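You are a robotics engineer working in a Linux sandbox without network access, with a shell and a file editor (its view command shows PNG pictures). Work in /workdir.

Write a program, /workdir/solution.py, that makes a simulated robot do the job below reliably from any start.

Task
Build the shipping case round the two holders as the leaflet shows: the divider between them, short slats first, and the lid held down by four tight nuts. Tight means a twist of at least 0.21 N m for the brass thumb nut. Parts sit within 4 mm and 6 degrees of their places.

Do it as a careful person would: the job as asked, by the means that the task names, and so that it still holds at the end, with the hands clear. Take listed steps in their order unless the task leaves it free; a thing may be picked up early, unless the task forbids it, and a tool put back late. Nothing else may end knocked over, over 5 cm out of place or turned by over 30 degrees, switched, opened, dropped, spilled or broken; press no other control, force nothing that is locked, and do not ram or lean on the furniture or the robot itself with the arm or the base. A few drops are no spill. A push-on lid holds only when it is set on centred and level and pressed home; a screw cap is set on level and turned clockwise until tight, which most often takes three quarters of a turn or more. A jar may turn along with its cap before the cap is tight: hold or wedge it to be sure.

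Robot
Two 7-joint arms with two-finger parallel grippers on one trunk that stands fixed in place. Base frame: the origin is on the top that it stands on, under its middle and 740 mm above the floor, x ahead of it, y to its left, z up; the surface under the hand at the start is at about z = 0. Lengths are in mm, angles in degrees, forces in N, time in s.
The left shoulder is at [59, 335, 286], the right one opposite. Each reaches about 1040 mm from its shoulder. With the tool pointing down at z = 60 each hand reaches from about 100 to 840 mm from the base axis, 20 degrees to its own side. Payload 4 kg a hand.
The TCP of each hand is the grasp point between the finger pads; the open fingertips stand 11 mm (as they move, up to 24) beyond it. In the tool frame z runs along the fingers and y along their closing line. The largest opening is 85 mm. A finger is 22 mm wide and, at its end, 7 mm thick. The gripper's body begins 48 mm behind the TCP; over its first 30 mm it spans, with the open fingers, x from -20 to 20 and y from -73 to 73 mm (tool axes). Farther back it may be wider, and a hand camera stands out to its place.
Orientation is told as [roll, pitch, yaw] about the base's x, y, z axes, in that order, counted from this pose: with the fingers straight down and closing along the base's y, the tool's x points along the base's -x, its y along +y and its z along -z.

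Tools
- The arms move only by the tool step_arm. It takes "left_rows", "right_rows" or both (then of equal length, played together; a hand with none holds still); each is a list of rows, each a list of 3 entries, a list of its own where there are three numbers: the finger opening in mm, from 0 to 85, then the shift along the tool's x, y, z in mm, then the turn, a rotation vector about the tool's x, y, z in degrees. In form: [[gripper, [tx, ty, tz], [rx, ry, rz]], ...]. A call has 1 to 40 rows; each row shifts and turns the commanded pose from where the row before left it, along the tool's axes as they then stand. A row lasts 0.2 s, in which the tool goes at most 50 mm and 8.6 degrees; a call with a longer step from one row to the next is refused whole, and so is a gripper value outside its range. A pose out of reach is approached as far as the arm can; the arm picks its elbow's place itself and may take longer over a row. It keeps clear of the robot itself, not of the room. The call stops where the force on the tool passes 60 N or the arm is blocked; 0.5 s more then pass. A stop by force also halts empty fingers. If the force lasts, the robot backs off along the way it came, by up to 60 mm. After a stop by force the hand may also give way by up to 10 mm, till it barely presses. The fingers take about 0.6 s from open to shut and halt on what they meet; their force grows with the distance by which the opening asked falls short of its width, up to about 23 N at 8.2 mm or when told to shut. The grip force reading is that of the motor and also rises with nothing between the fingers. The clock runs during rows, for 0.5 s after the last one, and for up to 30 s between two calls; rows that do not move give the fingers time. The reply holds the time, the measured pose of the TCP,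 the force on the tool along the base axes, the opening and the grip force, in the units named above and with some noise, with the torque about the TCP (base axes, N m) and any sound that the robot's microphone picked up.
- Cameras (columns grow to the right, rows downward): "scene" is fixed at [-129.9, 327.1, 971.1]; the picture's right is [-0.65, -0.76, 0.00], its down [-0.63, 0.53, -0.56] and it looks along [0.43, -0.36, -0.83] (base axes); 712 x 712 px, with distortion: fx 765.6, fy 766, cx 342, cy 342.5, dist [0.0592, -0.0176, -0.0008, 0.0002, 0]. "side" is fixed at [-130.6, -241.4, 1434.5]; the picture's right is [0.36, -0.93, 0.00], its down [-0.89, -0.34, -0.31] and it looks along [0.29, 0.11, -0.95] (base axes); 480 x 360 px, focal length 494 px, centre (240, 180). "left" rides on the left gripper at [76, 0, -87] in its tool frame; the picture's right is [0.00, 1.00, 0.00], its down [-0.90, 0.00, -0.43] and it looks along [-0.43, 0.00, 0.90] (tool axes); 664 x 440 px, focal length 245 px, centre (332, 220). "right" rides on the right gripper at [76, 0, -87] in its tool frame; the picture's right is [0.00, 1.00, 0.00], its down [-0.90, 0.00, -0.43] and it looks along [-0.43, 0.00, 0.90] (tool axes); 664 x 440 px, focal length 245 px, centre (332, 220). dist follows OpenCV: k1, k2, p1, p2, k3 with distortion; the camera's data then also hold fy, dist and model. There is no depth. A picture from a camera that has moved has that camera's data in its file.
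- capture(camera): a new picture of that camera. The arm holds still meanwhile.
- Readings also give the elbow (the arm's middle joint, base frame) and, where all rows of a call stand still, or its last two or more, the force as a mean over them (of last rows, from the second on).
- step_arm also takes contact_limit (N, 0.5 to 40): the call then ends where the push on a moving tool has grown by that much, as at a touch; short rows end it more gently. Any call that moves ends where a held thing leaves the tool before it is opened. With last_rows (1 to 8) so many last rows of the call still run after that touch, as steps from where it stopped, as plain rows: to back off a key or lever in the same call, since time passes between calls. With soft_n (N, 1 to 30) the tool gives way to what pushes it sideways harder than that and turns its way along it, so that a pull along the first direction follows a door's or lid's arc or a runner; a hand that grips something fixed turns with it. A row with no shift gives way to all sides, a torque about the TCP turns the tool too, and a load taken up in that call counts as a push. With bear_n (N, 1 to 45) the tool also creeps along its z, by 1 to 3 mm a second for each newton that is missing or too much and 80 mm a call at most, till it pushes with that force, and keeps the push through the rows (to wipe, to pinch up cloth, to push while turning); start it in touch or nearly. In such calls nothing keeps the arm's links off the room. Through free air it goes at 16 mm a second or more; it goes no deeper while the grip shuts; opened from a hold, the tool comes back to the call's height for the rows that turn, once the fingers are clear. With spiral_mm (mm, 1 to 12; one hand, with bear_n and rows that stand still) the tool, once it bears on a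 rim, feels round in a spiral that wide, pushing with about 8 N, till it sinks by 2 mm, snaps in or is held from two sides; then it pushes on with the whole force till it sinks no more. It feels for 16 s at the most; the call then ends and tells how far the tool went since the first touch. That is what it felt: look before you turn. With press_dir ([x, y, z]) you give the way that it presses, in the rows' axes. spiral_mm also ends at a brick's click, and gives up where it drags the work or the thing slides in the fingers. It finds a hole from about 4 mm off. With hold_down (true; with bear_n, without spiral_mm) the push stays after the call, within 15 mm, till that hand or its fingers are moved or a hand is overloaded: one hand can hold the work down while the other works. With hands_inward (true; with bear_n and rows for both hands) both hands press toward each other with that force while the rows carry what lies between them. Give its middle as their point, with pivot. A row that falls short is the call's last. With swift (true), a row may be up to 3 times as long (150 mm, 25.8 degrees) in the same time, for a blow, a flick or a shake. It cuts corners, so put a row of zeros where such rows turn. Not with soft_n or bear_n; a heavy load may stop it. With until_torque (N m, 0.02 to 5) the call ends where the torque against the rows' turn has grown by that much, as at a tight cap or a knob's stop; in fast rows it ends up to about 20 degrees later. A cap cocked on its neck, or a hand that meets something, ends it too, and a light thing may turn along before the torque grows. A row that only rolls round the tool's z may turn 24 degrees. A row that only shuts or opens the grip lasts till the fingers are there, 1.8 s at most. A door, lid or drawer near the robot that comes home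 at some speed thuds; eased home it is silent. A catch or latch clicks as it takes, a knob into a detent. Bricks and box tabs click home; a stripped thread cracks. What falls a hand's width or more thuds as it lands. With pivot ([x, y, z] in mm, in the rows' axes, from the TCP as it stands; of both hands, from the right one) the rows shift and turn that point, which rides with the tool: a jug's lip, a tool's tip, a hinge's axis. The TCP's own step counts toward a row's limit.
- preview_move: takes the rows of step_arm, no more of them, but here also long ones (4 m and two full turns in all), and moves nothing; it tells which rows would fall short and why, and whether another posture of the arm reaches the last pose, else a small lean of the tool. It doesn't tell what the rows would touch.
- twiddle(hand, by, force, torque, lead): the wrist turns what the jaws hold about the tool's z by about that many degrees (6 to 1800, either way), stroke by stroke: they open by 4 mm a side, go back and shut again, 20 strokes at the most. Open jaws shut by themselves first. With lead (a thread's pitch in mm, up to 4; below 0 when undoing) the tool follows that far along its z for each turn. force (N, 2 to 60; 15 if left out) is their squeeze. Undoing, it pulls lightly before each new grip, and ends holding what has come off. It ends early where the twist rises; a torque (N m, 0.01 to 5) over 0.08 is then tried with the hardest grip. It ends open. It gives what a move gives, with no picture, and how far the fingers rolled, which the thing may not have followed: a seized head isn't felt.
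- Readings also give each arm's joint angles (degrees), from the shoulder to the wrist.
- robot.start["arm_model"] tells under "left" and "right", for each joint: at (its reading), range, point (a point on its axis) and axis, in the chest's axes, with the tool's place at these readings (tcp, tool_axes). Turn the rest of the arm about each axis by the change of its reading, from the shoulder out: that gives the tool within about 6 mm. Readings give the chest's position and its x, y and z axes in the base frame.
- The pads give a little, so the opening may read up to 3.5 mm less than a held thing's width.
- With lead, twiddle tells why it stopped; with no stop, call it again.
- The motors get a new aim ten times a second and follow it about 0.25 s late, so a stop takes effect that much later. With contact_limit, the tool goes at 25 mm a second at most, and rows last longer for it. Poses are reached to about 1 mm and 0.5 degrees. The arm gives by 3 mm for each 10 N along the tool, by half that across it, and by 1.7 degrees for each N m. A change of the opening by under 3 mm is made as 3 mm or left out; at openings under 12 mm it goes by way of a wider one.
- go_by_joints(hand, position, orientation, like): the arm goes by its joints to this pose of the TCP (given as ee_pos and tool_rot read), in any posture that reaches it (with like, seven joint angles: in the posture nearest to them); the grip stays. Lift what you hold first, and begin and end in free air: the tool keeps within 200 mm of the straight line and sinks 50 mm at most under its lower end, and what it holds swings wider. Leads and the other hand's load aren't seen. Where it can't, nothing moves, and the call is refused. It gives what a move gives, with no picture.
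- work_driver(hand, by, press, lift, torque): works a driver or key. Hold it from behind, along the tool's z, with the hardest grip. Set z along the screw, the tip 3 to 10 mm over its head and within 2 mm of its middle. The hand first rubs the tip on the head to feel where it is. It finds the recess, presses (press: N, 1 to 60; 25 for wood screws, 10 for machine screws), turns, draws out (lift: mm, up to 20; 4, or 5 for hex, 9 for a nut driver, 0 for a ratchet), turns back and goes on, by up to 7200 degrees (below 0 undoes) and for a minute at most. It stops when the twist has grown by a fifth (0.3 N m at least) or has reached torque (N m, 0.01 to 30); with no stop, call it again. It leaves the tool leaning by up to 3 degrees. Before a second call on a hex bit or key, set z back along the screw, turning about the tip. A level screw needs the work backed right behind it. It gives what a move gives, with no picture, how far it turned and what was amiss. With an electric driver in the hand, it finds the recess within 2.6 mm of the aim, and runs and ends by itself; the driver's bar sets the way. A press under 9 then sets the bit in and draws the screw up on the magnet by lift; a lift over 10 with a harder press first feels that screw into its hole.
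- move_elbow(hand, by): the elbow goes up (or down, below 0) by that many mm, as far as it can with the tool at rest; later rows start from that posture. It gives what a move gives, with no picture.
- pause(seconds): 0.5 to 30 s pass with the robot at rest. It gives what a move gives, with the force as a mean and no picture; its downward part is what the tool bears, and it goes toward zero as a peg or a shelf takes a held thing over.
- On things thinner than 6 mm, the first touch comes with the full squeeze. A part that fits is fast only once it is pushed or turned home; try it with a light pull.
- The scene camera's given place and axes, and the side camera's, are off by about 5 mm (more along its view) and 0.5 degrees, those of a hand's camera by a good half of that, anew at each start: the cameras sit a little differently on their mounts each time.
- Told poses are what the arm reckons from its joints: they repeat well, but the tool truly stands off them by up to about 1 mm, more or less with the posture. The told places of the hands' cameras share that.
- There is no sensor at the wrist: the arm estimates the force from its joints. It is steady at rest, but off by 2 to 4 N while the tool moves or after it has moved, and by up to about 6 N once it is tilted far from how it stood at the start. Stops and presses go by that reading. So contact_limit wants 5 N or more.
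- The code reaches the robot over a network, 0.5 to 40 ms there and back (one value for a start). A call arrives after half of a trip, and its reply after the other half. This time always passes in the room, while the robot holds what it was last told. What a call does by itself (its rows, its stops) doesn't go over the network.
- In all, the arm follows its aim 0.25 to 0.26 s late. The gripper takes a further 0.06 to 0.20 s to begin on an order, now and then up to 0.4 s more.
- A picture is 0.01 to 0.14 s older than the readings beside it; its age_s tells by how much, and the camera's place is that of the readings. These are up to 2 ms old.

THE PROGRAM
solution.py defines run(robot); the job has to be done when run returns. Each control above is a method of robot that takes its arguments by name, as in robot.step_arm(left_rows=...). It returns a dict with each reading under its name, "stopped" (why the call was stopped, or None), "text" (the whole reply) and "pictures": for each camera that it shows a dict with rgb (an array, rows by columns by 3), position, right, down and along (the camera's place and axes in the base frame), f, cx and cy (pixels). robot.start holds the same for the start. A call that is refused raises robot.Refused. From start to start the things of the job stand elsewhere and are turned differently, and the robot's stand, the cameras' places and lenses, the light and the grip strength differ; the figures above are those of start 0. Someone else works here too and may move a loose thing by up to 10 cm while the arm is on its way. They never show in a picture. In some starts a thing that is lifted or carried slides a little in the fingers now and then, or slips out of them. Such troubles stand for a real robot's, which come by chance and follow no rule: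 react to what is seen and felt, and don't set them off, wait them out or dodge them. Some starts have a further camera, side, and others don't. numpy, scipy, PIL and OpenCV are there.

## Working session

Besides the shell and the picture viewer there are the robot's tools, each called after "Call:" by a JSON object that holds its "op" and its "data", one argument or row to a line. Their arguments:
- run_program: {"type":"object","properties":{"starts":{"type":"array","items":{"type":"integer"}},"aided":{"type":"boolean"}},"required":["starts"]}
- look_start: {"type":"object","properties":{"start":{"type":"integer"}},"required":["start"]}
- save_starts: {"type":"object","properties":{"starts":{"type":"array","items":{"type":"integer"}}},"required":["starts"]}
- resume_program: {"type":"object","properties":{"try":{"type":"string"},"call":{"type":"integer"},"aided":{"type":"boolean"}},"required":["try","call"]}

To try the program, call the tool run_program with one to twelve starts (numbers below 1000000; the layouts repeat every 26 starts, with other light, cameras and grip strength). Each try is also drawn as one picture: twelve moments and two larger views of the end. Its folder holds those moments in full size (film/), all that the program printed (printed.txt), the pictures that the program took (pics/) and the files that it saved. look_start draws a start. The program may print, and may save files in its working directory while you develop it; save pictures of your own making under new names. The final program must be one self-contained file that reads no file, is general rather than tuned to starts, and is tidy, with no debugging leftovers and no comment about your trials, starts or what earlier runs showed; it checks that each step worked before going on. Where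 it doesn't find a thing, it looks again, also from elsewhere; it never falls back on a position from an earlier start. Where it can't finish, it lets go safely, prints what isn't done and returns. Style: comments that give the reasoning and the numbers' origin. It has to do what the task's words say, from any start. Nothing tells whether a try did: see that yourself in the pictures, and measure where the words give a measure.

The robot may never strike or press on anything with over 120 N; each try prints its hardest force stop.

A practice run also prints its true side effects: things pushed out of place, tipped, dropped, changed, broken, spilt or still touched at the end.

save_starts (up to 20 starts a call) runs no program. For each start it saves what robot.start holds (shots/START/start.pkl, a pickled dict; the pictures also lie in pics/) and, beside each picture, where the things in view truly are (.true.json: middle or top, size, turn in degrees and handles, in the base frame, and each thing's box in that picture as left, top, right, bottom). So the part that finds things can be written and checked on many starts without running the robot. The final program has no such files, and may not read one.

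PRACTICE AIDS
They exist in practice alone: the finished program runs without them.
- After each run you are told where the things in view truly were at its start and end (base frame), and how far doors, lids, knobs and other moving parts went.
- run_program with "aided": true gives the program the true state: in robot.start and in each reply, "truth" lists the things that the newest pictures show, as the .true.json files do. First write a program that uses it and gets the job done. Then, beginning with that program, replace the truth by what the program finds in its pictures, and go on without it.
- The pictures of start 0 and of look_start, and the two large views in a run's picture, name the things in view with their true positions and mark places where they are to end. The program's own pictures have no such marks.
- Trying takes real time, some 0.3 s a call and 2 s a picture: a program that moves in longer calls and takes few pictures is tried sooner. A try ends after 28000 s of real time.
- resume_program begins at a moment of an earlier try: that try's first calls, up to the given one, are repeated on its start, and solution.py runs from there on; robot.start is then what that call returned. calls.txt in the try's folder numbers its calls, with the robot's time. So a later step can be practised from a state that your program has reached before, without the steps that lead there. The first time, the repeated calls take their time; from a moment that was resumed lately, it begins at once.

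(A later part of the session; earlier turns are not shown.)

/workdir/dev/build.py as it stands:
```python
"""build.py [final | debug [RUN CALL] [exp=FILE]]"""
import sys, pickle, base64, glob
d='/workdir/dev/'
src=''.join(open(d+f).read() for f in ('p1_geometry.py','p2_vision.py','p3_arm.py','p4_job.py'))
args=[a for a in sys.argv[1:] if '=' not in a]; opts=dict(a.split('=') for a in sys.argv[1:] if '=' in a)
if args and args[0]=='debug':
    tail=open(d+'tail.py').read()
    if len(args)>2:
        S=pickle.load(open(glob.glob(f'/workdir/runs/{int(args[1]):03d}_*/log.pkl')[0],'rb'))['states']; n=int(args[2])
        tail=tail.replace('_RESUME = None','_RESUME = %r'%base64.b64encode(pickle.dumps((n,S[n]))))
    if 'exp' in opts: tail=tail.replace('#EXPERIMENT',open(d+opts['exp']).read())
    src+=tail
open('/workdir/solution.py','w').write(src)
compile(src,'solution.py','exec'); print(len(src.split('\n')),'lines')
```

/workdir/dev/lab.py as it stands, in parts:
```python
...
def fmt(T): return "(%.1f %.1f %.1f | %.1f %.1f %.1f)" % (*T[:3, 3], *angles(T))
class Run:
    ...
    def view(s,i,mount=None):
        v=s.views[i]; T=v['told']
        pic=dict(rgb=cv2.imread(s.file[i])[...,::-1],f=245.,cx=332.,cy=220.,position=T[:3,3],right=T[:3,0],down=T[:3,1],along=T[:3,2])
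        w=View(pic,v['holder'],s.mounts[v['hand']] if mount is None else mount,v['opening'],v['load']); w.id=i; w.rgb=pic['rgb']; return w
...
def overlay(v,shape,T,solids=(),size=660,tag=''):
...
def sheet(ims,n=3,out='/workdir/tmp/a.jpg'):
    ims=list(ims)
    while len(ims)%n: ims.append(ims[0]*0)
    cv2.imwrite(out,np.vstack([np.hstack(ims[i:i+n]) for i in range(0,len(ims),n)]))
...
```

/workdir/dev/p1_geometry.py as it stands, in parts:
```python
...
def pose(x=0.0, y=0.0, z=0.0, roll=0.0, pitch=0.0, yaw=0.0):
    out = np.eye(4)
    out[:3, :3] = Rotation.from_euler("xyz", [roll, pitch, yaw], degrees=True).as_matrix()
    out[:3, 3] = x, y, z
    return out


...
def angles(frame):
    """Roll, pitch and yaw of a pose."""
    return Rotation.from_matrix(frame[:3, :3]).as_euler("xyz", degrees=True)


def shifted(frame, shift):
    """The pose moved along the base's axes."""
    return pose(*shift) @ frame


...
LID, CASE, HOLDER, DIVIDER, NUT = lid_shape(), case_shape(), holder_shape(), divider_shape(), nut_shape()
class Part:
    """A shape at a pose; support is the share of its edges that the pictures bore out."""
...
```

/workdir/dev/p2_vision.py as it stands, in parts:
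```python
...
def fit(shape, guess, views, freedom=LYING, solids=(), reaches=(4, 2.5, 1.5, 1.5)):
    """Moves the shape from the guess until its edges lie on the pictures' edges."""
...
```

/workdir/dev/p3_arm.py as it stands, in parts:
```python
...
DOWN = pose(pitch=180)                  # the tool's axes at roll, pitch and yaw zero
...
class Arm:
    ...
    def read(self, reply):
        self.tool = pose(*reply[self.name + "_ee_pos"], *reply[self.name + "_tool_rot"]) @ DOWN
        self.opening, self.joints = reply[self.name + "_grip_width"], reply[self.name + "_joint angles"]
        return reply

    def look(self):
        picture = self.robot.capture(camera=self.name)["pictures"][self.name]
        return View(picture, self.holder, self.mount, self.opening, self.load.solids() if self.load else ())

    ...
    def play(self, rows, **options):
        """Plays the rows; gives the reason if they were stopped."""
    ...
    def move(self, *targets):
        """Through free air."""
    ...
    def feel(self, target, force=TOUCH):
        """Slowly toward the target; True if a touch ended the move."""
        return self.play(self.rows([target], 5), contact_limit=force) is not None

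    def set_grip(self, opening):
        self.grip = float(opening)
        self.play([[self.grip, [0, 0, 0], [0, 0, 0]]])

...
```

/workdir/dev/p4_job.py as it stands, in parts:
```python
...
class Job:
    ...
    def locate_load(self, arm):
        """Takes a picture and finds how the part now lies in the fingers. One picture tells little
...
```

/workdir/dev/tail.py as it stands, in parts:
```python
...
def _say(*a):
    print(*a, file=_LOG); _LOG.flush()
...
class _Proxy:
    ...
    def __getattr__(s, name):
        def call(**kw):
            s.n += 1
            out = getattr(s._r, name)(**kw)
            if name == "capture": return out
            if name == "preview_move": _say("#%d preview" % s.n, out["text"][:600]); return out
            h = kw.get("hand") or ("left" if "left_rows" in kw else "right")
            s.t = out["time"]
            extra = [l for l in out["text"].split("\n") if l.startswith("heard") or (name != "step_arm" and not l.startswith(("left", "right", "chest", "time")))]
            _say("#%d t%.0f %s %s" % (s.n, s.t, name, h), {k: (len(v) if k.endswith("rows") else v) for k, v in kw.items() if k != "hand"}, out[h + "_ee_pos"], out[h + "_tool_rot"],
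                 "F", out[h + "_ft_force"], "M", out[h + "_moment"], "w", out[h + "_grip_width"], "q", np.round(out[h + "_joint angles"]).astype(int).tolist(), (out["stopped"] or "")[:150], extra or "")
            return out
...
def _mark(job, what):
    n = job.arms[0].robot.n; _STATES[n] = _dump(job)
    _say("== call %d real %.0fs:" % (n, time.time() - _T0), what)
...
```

View /workdir/tmp/a.jpg

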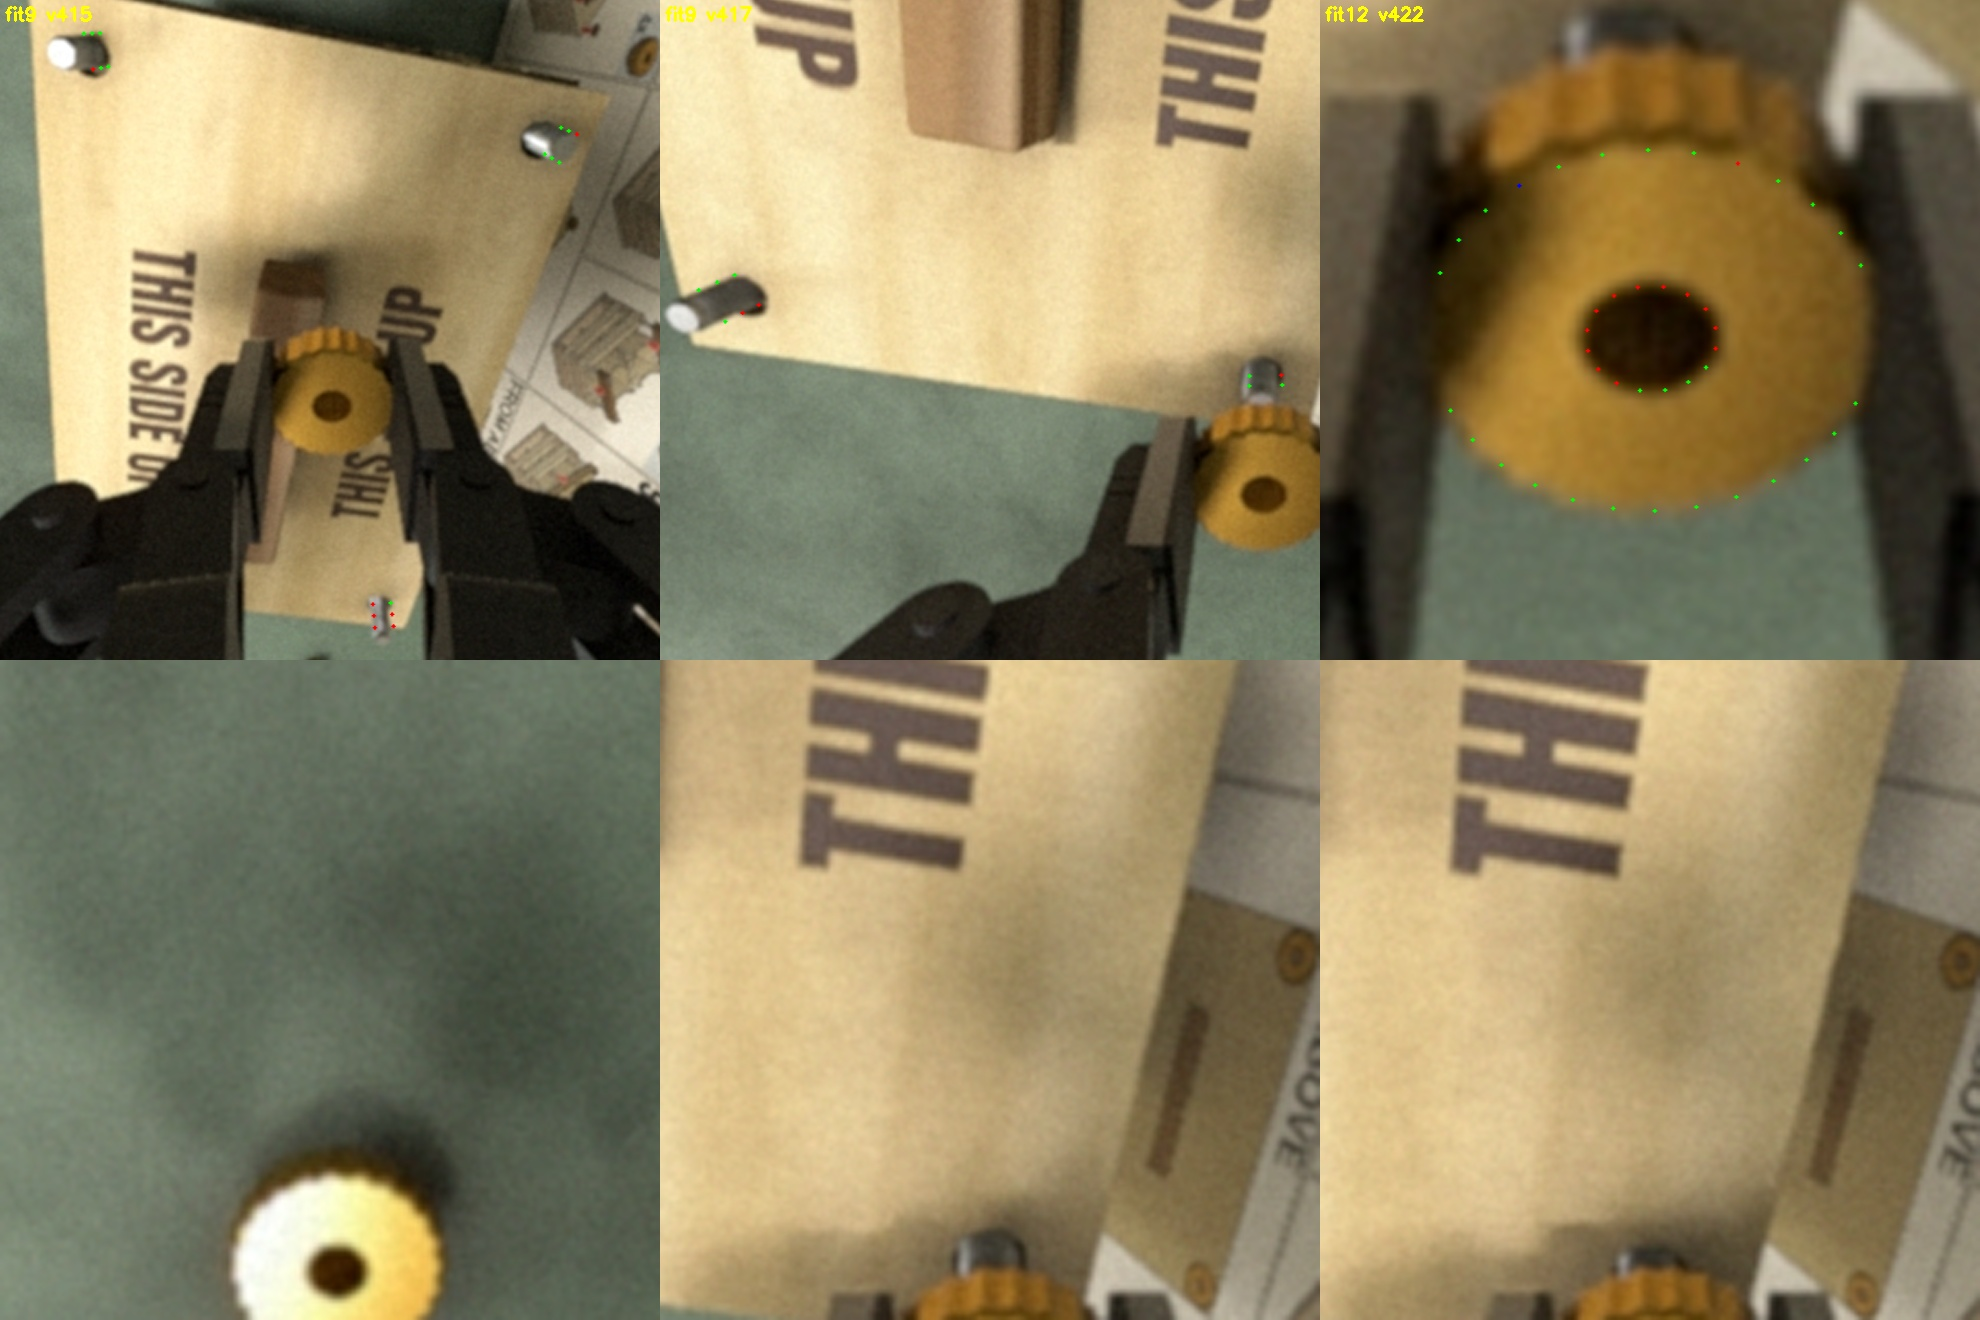

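```bash
cd /workdir && cat > dev/e2.py <<'E'
def experiment(job):
    arm=job.arms[0]; R=arm.robot
    piv=arm.load.pose[:3,3].tolist()
    for k in range(3):
        arm.play([[0,[0,0,0],[0,0,8]]]*9,bear_n=5,pivot=piv)
    job.locate_load(arm)
    _say('pull',arm.feel(shifted(arm.tool,4*Z),6))
    job.locate_load(arm)
    _mark(job,'started')
    out=arm.read(R.twiddle(hand='right',by=720,force=15,lead=1.25,torque=0.3)); _say(out['text'])
    arm.look()
    _mark(job,'tw1')
E
python3 dev/build.py debug 10 423 exp=e2.py
```

```text
1176 lines
```

Call:
{"op": "resume_program", "data": {
  "try": "runs/010_start0",
  "call": 423
}}

```text
start 0: the program ran to its end; ended at 553 s after 8 calls; force stops 0; side effects: none; picture: runs/011_start0/film.png
truly, at the start (base frame, mm): case floor middle [405.0, -110.0, 99.0], turned -90.0 degrees; short slat middle [205.0, -292.0, 14.0], turned -1.0 degrees; short slat middle [253.0, -347.0, 14.0], turned -5.0 degrees; long slat middle [268.0, 67.0, 14.0], turned 3.0 degrees; long slat middle [286.0, 114.0, 14.0], turned 4.0 degrees; short slat middle [203.0, -402.0, 14.0], turned 2.0 degrees; short slat middle [236.0, -457.0, 14.0], turned 0.0 degrees; long slat middle [287.0, 173.0, 14.0], turned 3.0 degrees; long slat middle [267.0, 223.0, 14.0], turned -5.0 degrees; short slat middle [251.0, -497.0, 14.0], turned -3.0 degrees; short slat middle [219.0, -556.0, 14.0], turned 4.0 degrees; long slat middle [286.0, 276.0, 14.0], turned 3.0 degrees; long slat middle [319.0, 362.0, 14.0], turned 21.0 degrees; waxed holder middle [407.0, -343.0, 79.0], turned -84.0 degrees; waxed holder middle [484.0, -476.0, 79.0], turned -85.0 degrees; card divider middle [467.0, 181.0, 76.0], turned -104.0 degrees
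truly, at the end (base frame, mm): case floor middle [406.0, -111.0, 99.0], turned -90.0 degrees; short slat middle [408.0, -213.0, 26.0], turned 0.0 degrees; short slat middle [407.0, -8.0, 26.0], turned 1.0 degrees; long slat middle [345.0, -111.0, 161.0], turned 90.0 degrees; long slat middle [469.0, -110.0, 161.0], turned 90.0 degrees; short slat middle [406.0, -9.0, 80.0], turned 180.0 degrees; short slat middle [407.0, -7.0, 134.0], turned 0.0 degrees; long slat middle [344.0, -111.0, 107.0], turned 90.0 degrees; long slat middle [468.0, -112.0, 107.0], turned 90.0 degrees; short slat middle [408.0, -215.0, 134.0], turned 0.0 degrees; short slat middle [408.0, -214.0, 80.0], turned 0.0 degrees; long slat middle [345.0, -111.0, 53.0], turned 90.0 degrees; long slat middle [469.0, -110.0, 53.0], turned 90.0 degrees; case lid middle [407.0, -113.0, 190.0], turned -90.0 degrees; brass thumb nut middle [527.0, 218.0, 8.0], turned -78.0 degrees; brass thumb nut middle [573.0, 264.0, 8.0], turned -87.0 degrees
end: real 207 s, robot 553 s, 431 calls, 4 steps left
```

```bash
cd /workdir && cat runs/011_start0/log.txt | grep -v "^left\|^chest" | cut -c1-400; tail -3 runs/010_start0/calls.txt | cut -c1-200;  head -3 runs/010_start0/calls.txt | cut -c1-200
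```

```text
#424 t529 step_arm right {'right_rows': 9, 'bear_n': 5, 'pivot': [-0.8743528260764514, 0.07422847384938998, 26.88702373340234]} [468.4, -213.2, 224.3] [-0.2, -0.3, -153.1] F [-3.5, 0.0, 4.2] M [0.24, -0.22, -0.06] w 25.9 q [-4, 23, -28, 96, 12, 64, 0]  
#425 t531 step_arm right {'right_rows': 9, 'bear_n': 5, 'pivot': [-0.8743528260764514, 0.07422847384938998, 26.88702373340234]} [468.4, -214.7, 225.2] [-0.2, 0.2, 135.2] F [-1.1, -0.7, 2.6] M [0.09, -0.11, 0.14] w 25.9 q [8, 21, -11, 97, 4, 62, -65]  
#426 t534 step_arm right {'right_rows': 9, 'bear_n': 5, 'pivot': [-0.8743528260764514, 0.07422847384938998, 26.88702373340234]} [468.3, -215.5, 225.9] [0.1, -0.1, 63.0] F [-1.0, -1.8, 2.0] M [0.21, -0.25, -0.07] w 25.9 q [19, 20, 5, 97, -2, 63, -130]  
   fit0 nut hand [427] (-0.9 0.0 26.9 | 180.0 -0.0 100.0) moved [-0.0, -0.0, -0.0, -0.0, 0.0, -0.0] s0.79
   fit1 nut hand [427] (-0.8 -0.0 26.8 | 179.9 -0.3 100.0) moved [-0.1, 0.0, 0.1, -0.0, 0.3, 0.0] s0.81
#428 t535 step_arm right {'right_rows': 1, 'contact_limit': 6} [467.7, -215.4, 229.6] [0.1, -0.2, 63.0] F [-1.2, -2.2, 2.1] M [0.23, -0.3, -0.15] w 25.9 q [19, 20, 5, 97, -2, 63, -130]  
pull False
   fit2 nut hand [429] (-0.9 0.0 26.9 | 179.9 -0.1 100.0) moved [0.0, -0.0, 0.0, -0.0, 0.0, 0.0] s0.88
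   fit3 nut hand [429] (-0.8 -0.1 26.8 | 179.9 -0.9 100.0) moved [-0.2, 0.1, 0.1, -0.0, 0.9, 0.0] s0.86
== call 429 real 167s: started
#430 t553 twiddle right {'by': 720, 'force': 15, 'lead': 1.25, 'torque': 0.3} [466.1, -213.3, 228.3] [-0.1, 0.0, -147.2] F [-0.8, -0.2, 2.0] M [0.03, -0.34, -0.02] w 0.0 q [-2, 22, -24, 97, 10, 64, 8] the grip shut on nothing ['fingers rolled: 30.0', 'strokes: 1', 'stopped: the grip shut on nothing']
time: 553.0
right_ee_pos: [466.1, -213.3, 228.3]
right_tool_rot: [-0.1, 0.0, -147.2]
right_ft_force: [-0.8, -0.2, 2.0]
right_mean force: [-0.79, -0.18, 2.01]
right_moment: [0.03, -0.34, -0.02]
right_grip_width: 0.0
right_gripper_force: 19.0
right_joint angles: [-1.5, 21.9, -24.0, 96.7, 9.6, 63.5, 7.6]
right_elbow: [214.1, -340.0, 677.1]
fingers rolled: 30.0
strokes: 1
stopped: the grip shut on nothing
== call 431 real 207s: tw1
== call 431 real 207s: end
421 525.4 s step_arm
422 525.4 s capture
423 526.5 s pause
1 3.1 s step_arm
2 4.9 s step_arm
3 4.9 s capture
```

```bash
cd /workdir && python3 - <<'E'
exec(open('dev/lab.py').read().split("if __name__")[0])
R=Run(11)
def big(i,c,h):
    im=cv2.imread(R.file[i]); x,y=c; return cv2.resize(im[y-h:y+h,x-h:x+h],(660,660),interpolation=cv2.INTER_CUBIC)
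sheet([big(427,(332,250),80),big(429,(332,250),80),big(431,(332,220),220)])
E
```

```text
(no output)
```

View /workdir/tmp/a.jpg

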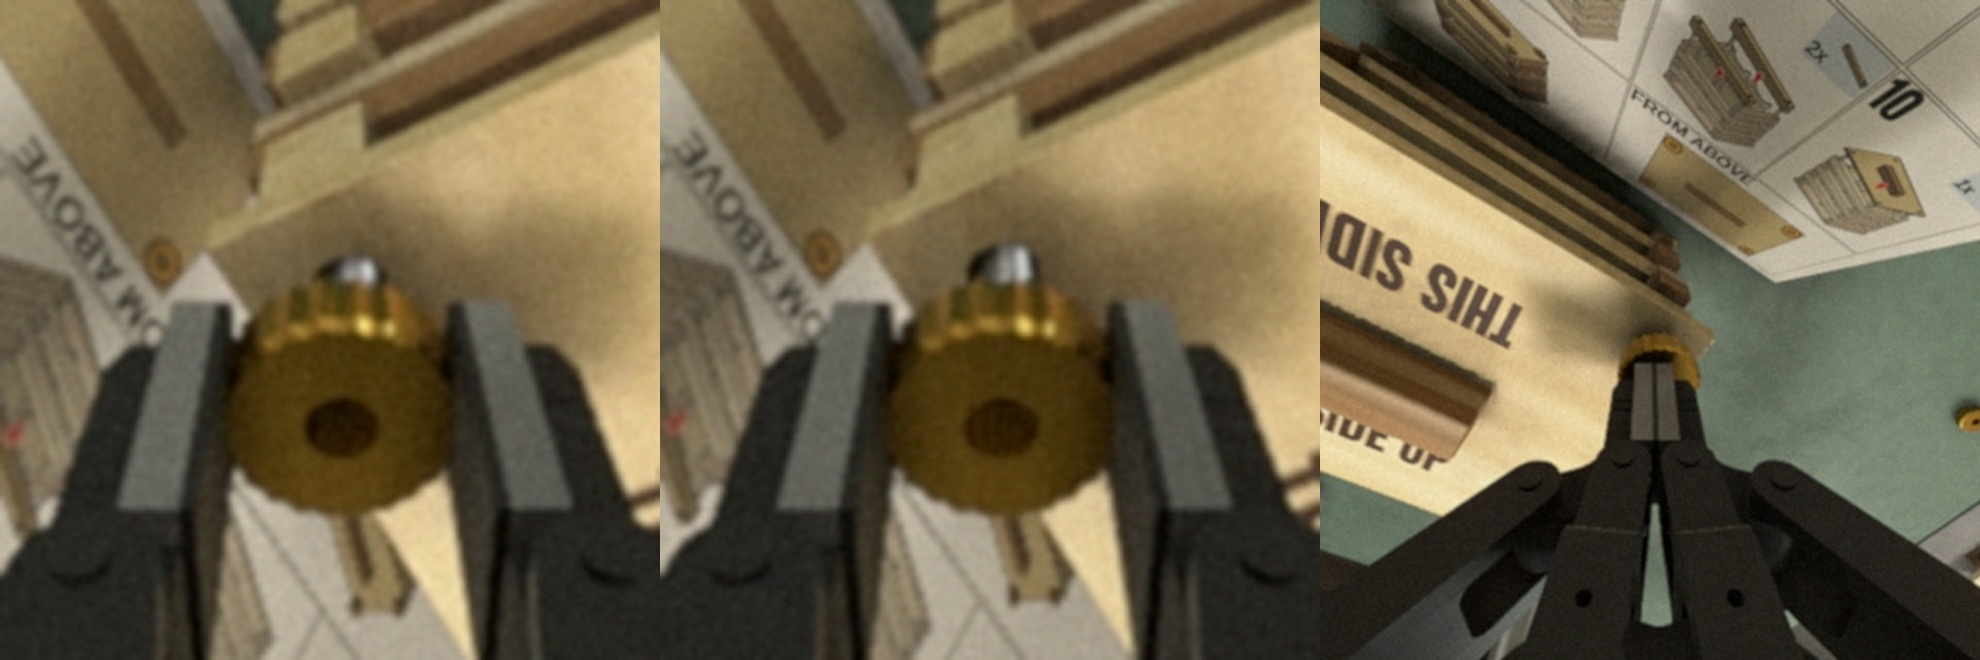

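View /workdir/runs/011_start0/film.png

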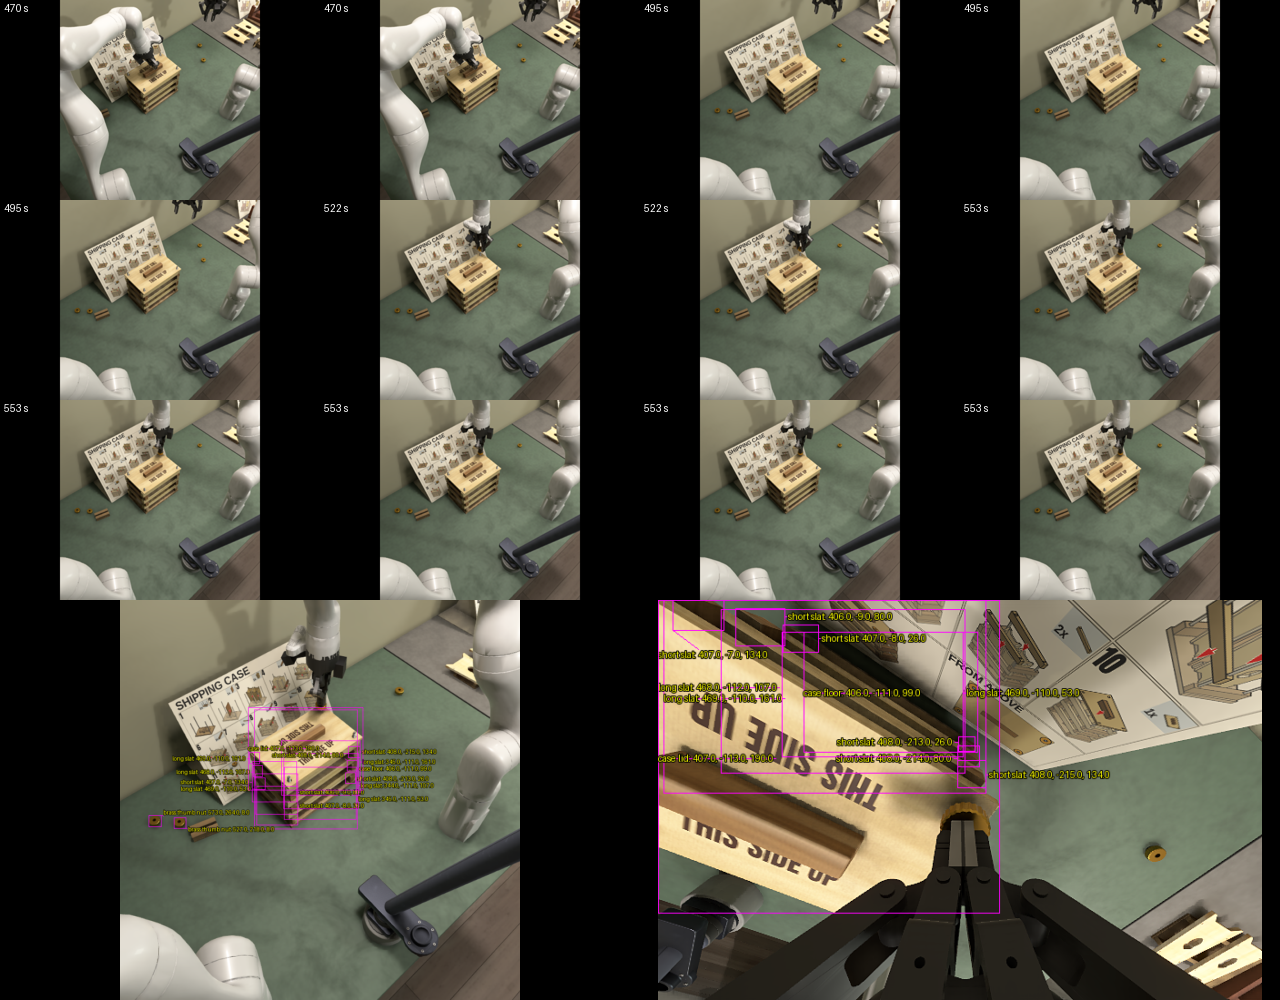

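```bash
cd /workdir && cat > dev/e2.py <<'E'
def experiment(job):
    arm=job.arms[0]; R=arm.robot; arm.load=None
    arm.move(shifted(arm.tool,20*Z)); arm.set_grip(60)
    arm.look()
    for p in [(440,-213,240,0,0,-90),(440,-213,240,0,0,-160),(420,-230,225,0,-30,-90),(468,-150,225,0,-40,-90),(468,-60,235,0,-40,-90)]:
        arm.move(pose(*p)@DOWN); arm.look()
E
python3 dev/build.py debug 11 431 exp=e2.py
```

```text
1170 lines
```

Call:
{"op": "resume_program", "data": {
  "try": "runs/011_start0",
  "call": 431
}}

```text
start 0: the program ran to its end; ended at 566 s after 13 calls; force stops 0; side effects: none; picture: runs/012_start0/film.png
truly, at the start (base frame, mm): case floor middle [405.0, -110.0, 99.0], turned -90.0 degrees; short slat middle [205.0, -292.0, 14.0], turned -1.0 degrees; short slat middle [253.0, -347.0, 14.0], turned -5.0 degrees; long slat middle [268.0, 67.0, 14.0], turned 3.0 degrees; long slat middle [286.0, 114.0, 14.0], turned 4.0 degrees; short slat middle [203.0, -402.0, 14.0], turned 2.0 degrees; short slat middle [236.0, -457.0, 14.0], turned 0.0 degrees; long slat middle [287.0, 173.0, 14.0], turned 3.0 degrees; long slat middle [267.0, 223.0, 14.0], turned -5.0 degrees; short slat middle [251.0, -497.0, 14.0], turned -3.0 degrees; short slat middle [219.0, -556.0, 14.0], turned 4.0 degrees; long slat middle [286.0, 276.0, 14.0], turned 3.0 degrees; long slat middle [319.0, 362.0, 14.0], turned 21.0 degrees; waxed holder middle [407.0, -343.0, 79.0], turned -84.0 degrees; waxed holder middle [484.0, -476.0, 79.0], turned -85.0 degrees; card divider middle [467.0, 181.0, 76.0], turned -104.0 degrees
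truly, at the end (base frame, mm): case floor middle [406.0, -111.0, 99.0], turned -90.0 degrees; short slat middle [408.0, -213.0, 26.0], turned 0.0 degrees; short slat middle [407.0, -8.0, 26.0], turned 1.0 degrees; long slat middle [345.0, -111.0, 161.0], turned 90.0 degrees; long slat middle [469.0, -110.0, 161.0], turned 90.0 degrees; short slat middle [406.0, -9.0, 80.0], turned 180.0 degrees; short slat middle [407.0, -7.0, 134.0], turned 0.0 degrees; long slat middle [344.0, -111.0, 107.0], turned 90.0 degrees; long slat middle [468.0, -112.0, 107.0], turned 90.0 degrees; short slat middle [408.0, -215.0, 134.0], turned 0.0 degrees; short slat middle [408.0, -214.0, 80.0], turned 0.0 degrees; long slat middle [345.0, -111.0, 53.0], turned 90.0 degrees; long slat middle [469.0, -110.0, 53.0], turned 90.0 degrees; case lid middle [407.0, -113.0, 190.0], turned -90.0 degrees; brass thumb nut middle [527.0, 218.0, 8.0], turned -78.0 degrees; brass thumb nut middle [573.0, 264.0, 8.0], turned -87.0 degrees
end: real 157 s, robot 566 s, 444 calls, 4 steps left
```

```bash
cd /workdir && cat runs/012_start0/log.txt | grep -v "^left\|^chest" | cut -c1-200; python3 - <<'E'
exec(open('dev/lab.py').read().split("if __name__")[0])
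R=Run(12)
vs=[R.view(i) for i in sorted(R.views)]
best=max((fit(NUT,pose(468.5,-214,z),vs,(5,5,8,3,3,1),reaches=(7,4,2.5,1.5,1.5)) for z in (182,186,190,194)),key=lambda p:p.support)
print(fmt(best.pose),best.support)
sheet([overlay(v,NUT,best.pose) for v in vs])
E
```

```text
#432 t554 step_arm right {'right_rows': 1} [466.1, -213.1, 248.8] [-0.1, 0.0, -147.3] F [-1.6, -1.9, 2.7] M [0.22, -0.29, -0.1] w 0.0 q [-2, 21, -24, 94, 9, 67, 8]  
#433 t555 step_arm right {'right_rows': 1} [465.4, -213.4, 248.3] [-0.1, 0.1, -147.3] F [-0.8, -2.1, 2.2] M [0.32, -0.23, -0.08] w 60.2 q [-2, 20, -24, 95, 9, 67, 8]  
#435 t557 step_arm right {'right_rows': 8} [440.6, -213.7, 239.5] [0.0, -0.3, -89.9] F [-0.2, -1.4, 2.5] M [0.27, -0.13, -0.03] w 60.2 q [-10, 20, -37, 99, 14, 65, 60]  
#437 t560 step_arm right {'right_rows': 10} [440.5, -212.2, 240.7] [-0.3, -0.2, -160.2] F [1.2, -1.2, 3.9] M [0.16, 0.02, 0.05] w 60.2 q [1, 18, -21, 100, 7, 64, -4]  
#439 t563 step_arm right {'right_rows': 11} [419.6, -231.4, 224.6] [0.2, -30.0, -89.7] F [-0.1, -1.9, 1.4] M [0.48, -0.08, -0.19] w 60.2 q [13, 29, -32, 98, 36, 83, 32]  
#441 t565 step_arm right {'right_rows': 4} [467.9, -150.2, 225.1] [0.1, -39.8, -90.4] F [-1.0, -2.3, 2.6] M [0.73, -0.11, -0.03] w 60.2 q [28, 44, -27, 75, 41, 100, 30]  
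#443 t566 step_arm right {'right_rows': 3} [468.3, -59.3, 234.4] [0.1, -40.2, -90.0] F [0.0, -3.7, 1.3] M [0.67, 0.0, -0.11] w 60.2 q [39, 52, -26, 56, 41, 111, 31]  
== call 444 real 157s: end
(468.1 -214.1 189.9 | 0.1 0.5 0.0) 0.6903914590747331
```

View /workdir/tmp/a.jpg

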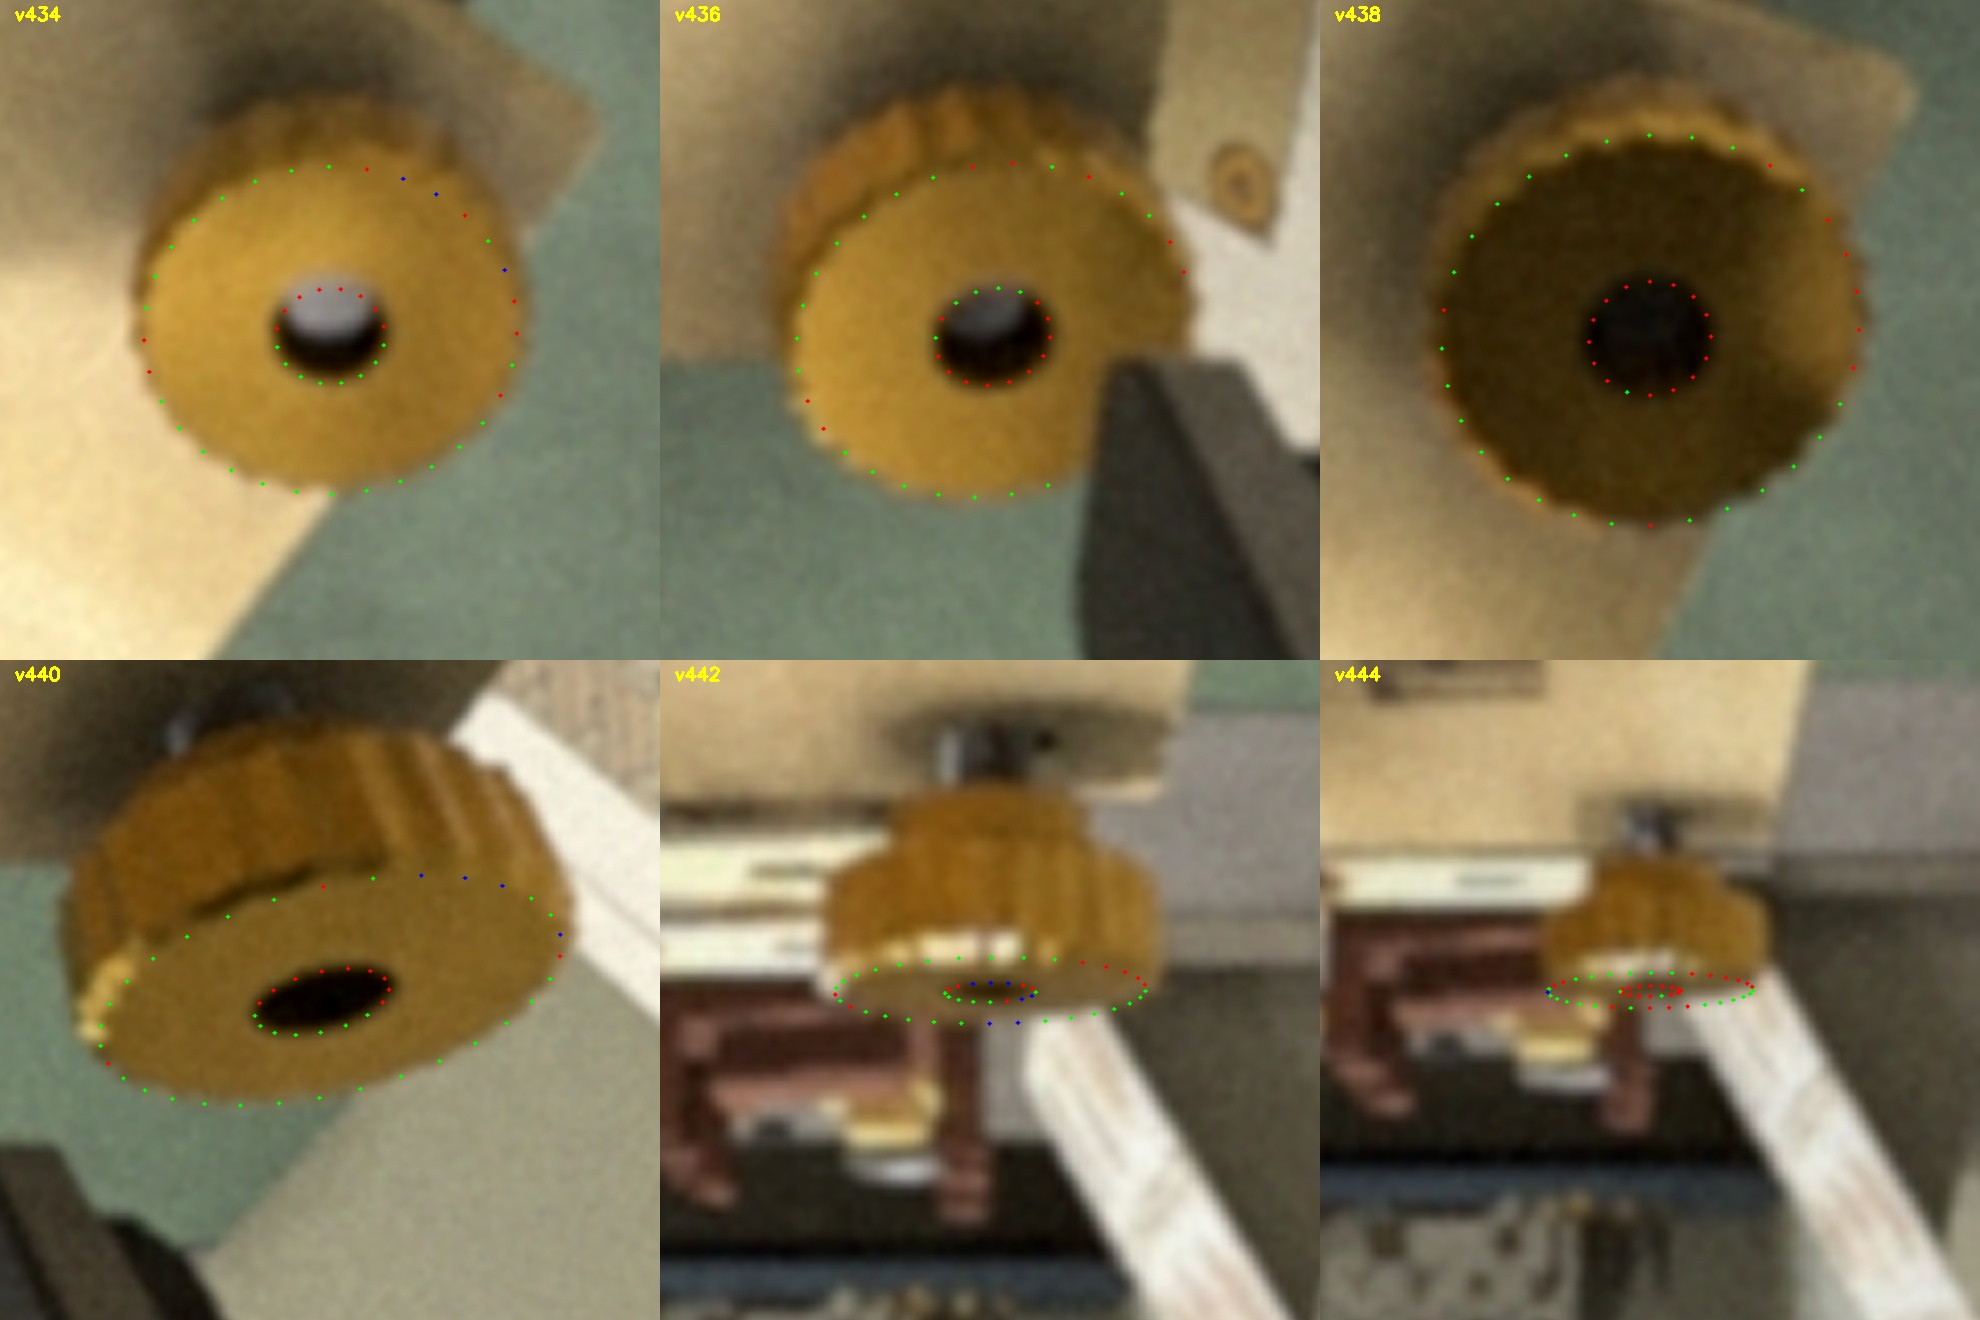

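```bash
cd /workdir && cat > dev/e2.py <<'E'
def experiment(job):
    arm=job.arms[0]; R=arm.robot; arm.load=None
    arm.grip=36.
    arm.move(pose(468.1,-214.1,245,yaw=-80)@DOWN)
    nut=Part(NUT,pose(468.1,-214.1,189.9))
    def see():
        nut.pose=fit(NUT,nut.pose,[arm.look()],(2,2,3,.3,.3,1),reaches=(7,4,2.5,1.5,1.5)).pose
    see()
    arm.feel(pose(468.1,-214.1,216.4,yaw=-80)@DOWN)
    see()
    _mark(job,'ready')
    for k in range(4):
        out=arm.read(R.twiddle(hand='right',by=900,force=15,lead=1.25,torque=0.3))
        see()
        _mark(job,'tw')
        if out['stopped']: break
    _say(out['text'])
E
python3 dev/build.py debug 12 444 exp=e2.py
```

```text
1181 lines
```

Call:
{"op": "resume_program", "data": {
  "try": "runs/012_start0",
  "call": 444
}}

```text
start 0: the program ran to its end; ended at 752 s after 10 calls; force stops 0; side effects: none; picture: runs/013_start0/film.png
truly, at the start (base frame, mm): case floor middle [405.0, -110.0, 99.0], turned -90.0 degrees; short slat middle [205.0, -292.0, 14.0], turned -1.0 degrees; short slat middle [253.0, -347.0, 14.0], turned -5.0 degrees; long slat middle [268.0, 67.0, 14.0], turned 3.0 degrees; long slat middle [286.0, 114.0, 14.0], turned 4.0 degrees; short slat middle [203.0, -402.0, 14.0], turned 2.0 degrees; short slat middle [236.0, -457.0, 14.0], turned 0.0 degrees; long slat middle [287.0, 173.0, 14.0], turned 3.0 degrees; long slat middle [267.0, 223.0, 14.0], turned -5.0 degrees; short slat middle [251.0, -497.0, 14.0], turned -3.0 degrees; short slat middle [219.0, -556.0, 14.0], turned 4.0 degrees; long slat middle [286.0, 276.0, 14.0], turned 3.0 degrees; long slat middle [319.0, 362.0, 14.0], turned 21.0 degrees; waxed holder middle [407.0, -343.0, 79.0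], turned -84.0 degrees; waxed holder middle [484.0, -476.0, 79.0], turned -85.0 degrees; card divider middle [467.0, 181.0, 76.0], turned -104.0 degrees
truly, at the end (base frame, mm): case floor middle [406.0, -112.0, 99.0], turned -90.0 degrees; short slat middle [407.0, -213.0, 25.0], turned 0.0 degrees; short slat middle [407.0, -8.0, 26.0], turned 0.0 degrees; long slat middle [345.0, -111.0, 160.0], turned 90.0 degrees; long slat middle [469.0, -111.0, 160.0], turned 90.0 degrees; short slat middle [407.0, -9.0, 80.0], turned 179.0 degrees; short slat middle [407.0, -8.0, 134.0], turned 0.0 degrees; long slat middle [344.0, -111.0, 106.0], turned 90.0 degrees; long slat middle [468.0, -113.0, 106.0], turned 90.0 degrees; short slat middle [407.0, -216.0, 133.0], turned 0.0 degrees; short slat middle [408.0, -214.0, 79.0], turned 0.0 degrees; long slat middle [345.0, -111.0, 52.0], turned 90.0 degrees; long slat middle [469.0, -110.0, 52.0], turned 90.0 degrees; case lid middle [408.0, -113.0, 190.0], turned -90.0 degrees; brass thumb nut middle [527.0, 218.0, 8.0], turned -78.0 degrees; brass thumb nut middle [573.0, 264.0, 8.0], turned -87.0 degrees
end: real 1006 s, robot 752 s, 454 calls, 4 steps left
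```

```bash
cd /workdir && cat runs/013_start0/log.txt | grep -v "^left\|^chest" | cut -c1-600
```

```text
#445 t568 step_arm right {'right_rows': 7} [467.9, -213.9, 246.3] [0.1, 0.3, -79.8] F [-1.6, -0.7, 3.0] M [0.08, -0.33, 0.0] w 35.8 q [-16, 25, -45, 94, 19, 68, 67]  
   fit0 nut  [446] (468.5 -214.0 190.6 | 0.0 0.0 -0.0) moved [0.4, 0.1, 0.7, 0.0, 0.0, -0.0] s0.81
#447 t570 step_arm right {'right_rows': 7, 'contact_limit': 8} [467.4, -214.8, 215.2] [-0.1, -0.3, -80.2] F [-0.5, -1.4, 3.0] M [0.25, -0.14, 0.0] w 35.8 q [-14, 27, -43, 97, 21, 64, 64]  
   fit1 nut  [448] (468.6 -214.1 189.8 | 0.0 0.0 0.0) moved [0.0, -0.1, -0.9, 0.0, 0.0, 0.0] s0.92
== call 448 real 23s: ready
#449 t635 twiddle right {'by': 900, 'force': 15, 'lead': 1.25, 'torque': 0.3} [468.3, -213.8, 211.1] [1.0, 0.1, 99.7] F [-0.8, -1.8, 3.2] M [0.25, -0.22, -0.03] w 41.9 q [42, 24, 37, 99, -16, 63, -80]  ['fingers rolled: 900.0', 'strokes: 6']
   fit2 nut  [450] (468.3 -214.5 186.8 | 0.0 0.0 0.0) moved [-0.3, -0.3, -2.9, -0.0, 0.0, -0.0] s0.71
== call 450 real 420s: tw
#451 t699 twiddle right {'by': 900, 'force': 15, 'lead': 1.25, 'torque': 0.3} [468.0, -214.3, 207.6] [0.2, 0.4, -20.4] F [0.5, -1.2, 4.2] M [0.21, 0.04, -0.01] w 41.6 q [63, 40, 78, 101, -41, 75, -175]  ['fingers rolled: 840.0', 'strokes: 6']
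   fit3 nut  [452] (466.8 -214.7 185.2 | 0.0 0.0 -0.0) moved [-1.5, -0.2, -1.6, 0.0, 0.0, -0.0] s0.75
== call 452 real 769s: tw
#453 t752 twiddle right {'by': 900, 'force': 15, 'lead': 1.25, 'torque': 0.3} [468.7, -214.4, 206.4] [0.2, -0.2, 151.1] F [-0.7, -0.8, 4.3] M [0.01, -0.16, -0.09] w 41.9 q [35, 23, 26, 100, -11, 60, -33] the twist at the wrist rose to the torque asked for ['fingers rolled: 421.0', 'strokes: 5', 'stopped: the twist at the wrist rose to the torque asked for']
   fit4 nut  [454] (467.9 -214.6 182.3 | 0.0 0.0 -0.0) moved [1.1, 0.1, -2.9, -0.0, 0.0, -0.0] s0.83
== call 454 real 1006s: tw
time: 751.9
right_ee_pos: [468.7, -214.4, 206.4]
right_tool_rot: [0.2, -0.2, 151.1]
right_ft_force: [-0.7, -0.8, 4.3]
right_mean force: [-0.69, -0.8, 4.32]
right_moment: [0.01, -0.16, -0.09]
right_grip_width: 41.9
right_gripper_force: 0.1
right_joint angles: [34.6, 22.7, 26.4, 99.7, -11.3, 60.5, -33.3]
right_elbow: [199.0, -241.2, 673.1]
fingers rolled: 421.0
strokes: 5
stopped: the twist at the wrist rose to the torque asked for
== call 454 real 1006s: end
```

```bash
cd /workdir && python3 - <<'E'
s=open('dev/tail.py').read()
s=s.replace('''            s.n += 1
            out = getattr(s._r, name)(**kw)''','''            s.n += 1; t0 = time.time()
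            out = getattr(s._r, name)(**kw)''')
s=s.replace('''_say("#%d t%.0f %s %s" % (s.n, s.t, name, h), {k: (len(v) if k.endswith("rows") else v)''','''_say("#%d t%.1f r%.1f %s %s" % (s.n, s.t, time.time() - t0, name, h), {k: (len(v) if k.endswith("rows") else np.round(v, 1).tolist() if isinstance(v, list) else v)''')
open('dev/tail.py','w').write(s)
E
cat > dev/e2.py <<'E'
def experiment(job):
    arm=job.arms[0]; R=arm.robot; arm.load=None
    nut=Part(NUT,pose(468.5,-214.1,189.8))
    def see():
        nut.pose=fit(NUT,nut.pose,[arm.look()],(2,2,3,.3,.3,1),reaches=(7,4,2.5,1.5,1.5)).pose
    arm.grip=34.
    def roll(deg,lead=0,**k):
        n=int(np.ceil(abs(deg)/23.9))
        return arm.play([[arm.grip,[0,0,lead*deg/360/n],[0,0,deg/n]]]*n,**k)
    roll(-80)
    for k in range(2):
        see()
        arm.feel(pose(*nut.pose[:3,3]+26.5*Z,yaw=angles(arm.tool@DOWN)[2])@DOWN)
        arm.set_grip(0)
        roll(330,lead=1.25*k,until_torque=0.2)
        arm.set_grip(34)
        roll(-330)
    see()
E
python3 dev/build.py debug 13 448 exp=e2.py
```

```text
1182 lines
```

Call:
{"op": "resume_program", "data": {
  "try": "runs/013_start0",
  "call": 448
}}

```text
start 0: the program ran to its end; ended at 597 s after 14 calls; force stops 0; side effects: none; picture: runs/014_start0/film.png
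truly, at the start (base frame, mm): case floor middle [405.0, -110.0, 99.0], turned -90.0 degrees; short slat middle [205.0, -292.0, 14.0], turned -1.0 degrees; short slat middle [253.0, -347.0, 14.0], turned -5.0 degrees; long slat middle [268.0, 67.0, 14.0], turned 3.0 degrees; long slat middle [286.0, 114.0, 14.0], turned 4.0 degrees; short slat middle [203.0, -402.0, 14.0], turned 2.0 degrees; short slat middle [236.0, -457.0, 14.0], turned 0.0 degrees; long slat middle [287.0, 173.0, 14.0], turned 3.0 degrees; long slat middle [267.0, 223.0, 14.0], turned -5.0 degrees; short slat middle [251.0, -497.0, 14.0], turned -3.0 degrees; short slat middle [219.0, -556.0, 14.0], turned 4.0 degrees; long slat middle [286.0, 276.0, 14.0], turned 3.0 degrees; long slat middle [319.0, 362.0, 14.0], turned 21.0 degrees; waxed holder middle [407.0, -343.0, 79.0], turned -84.0 degrees; waxed holder middle [484.0, -476.0, 79.0], turned -85.0 degrees; card divider middle [467.0, 181.0, 76.0], turned -104.0 degrees
truly, at the end (base frame, mm): case floor middle [406.0, -111.0, 99.0], turned -90.0 degrees; short slat middle [407.0, -213.0, 26.0], turned 0.0 degrees; short slat middle [407.0, -8.0, 26.0], turned 0.0 degrees; long slat middle [344.0, -111.0, 161.0], turned 90.0 degrees; long slat middle [469.0, -110.0, 161.0], turned 90.0 degrees; short slat middle [406.0, -9.0, 80.0], turned 179.0 degrees; short slat middle [407.0, -7.0, 134.0], turned 0.0 degrees; long slat middle [343.0, -111.0, 107.0], turned 90.0 degrees; long slat middle [467.0, -112.0, 107.0], turned 90.0 degrees; short slat middle [407.0, -215.0, 134.0], turned 0.0 degrees; short slat middle [407.0, -214.0, 80.0], turned 0.0 degrees; long slat middle [345.0, -111.0, 53.0], turned 90.0 degrees; long slat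 middle [469.0, -110.0, 53.0], turned 90.0 degrees; case lid middle [407.0, -113.0, 190.0], turned -90.0 degrees; brass thumb nut middle [527.0, 218.0, 8.0], turned -78.0 degrees; brass thumb nut middle [573.0, 264.0, 8.0], turned -87.0 degrees
end: real 158 s, robot 597 s, 462 calls, 4 steps left
```

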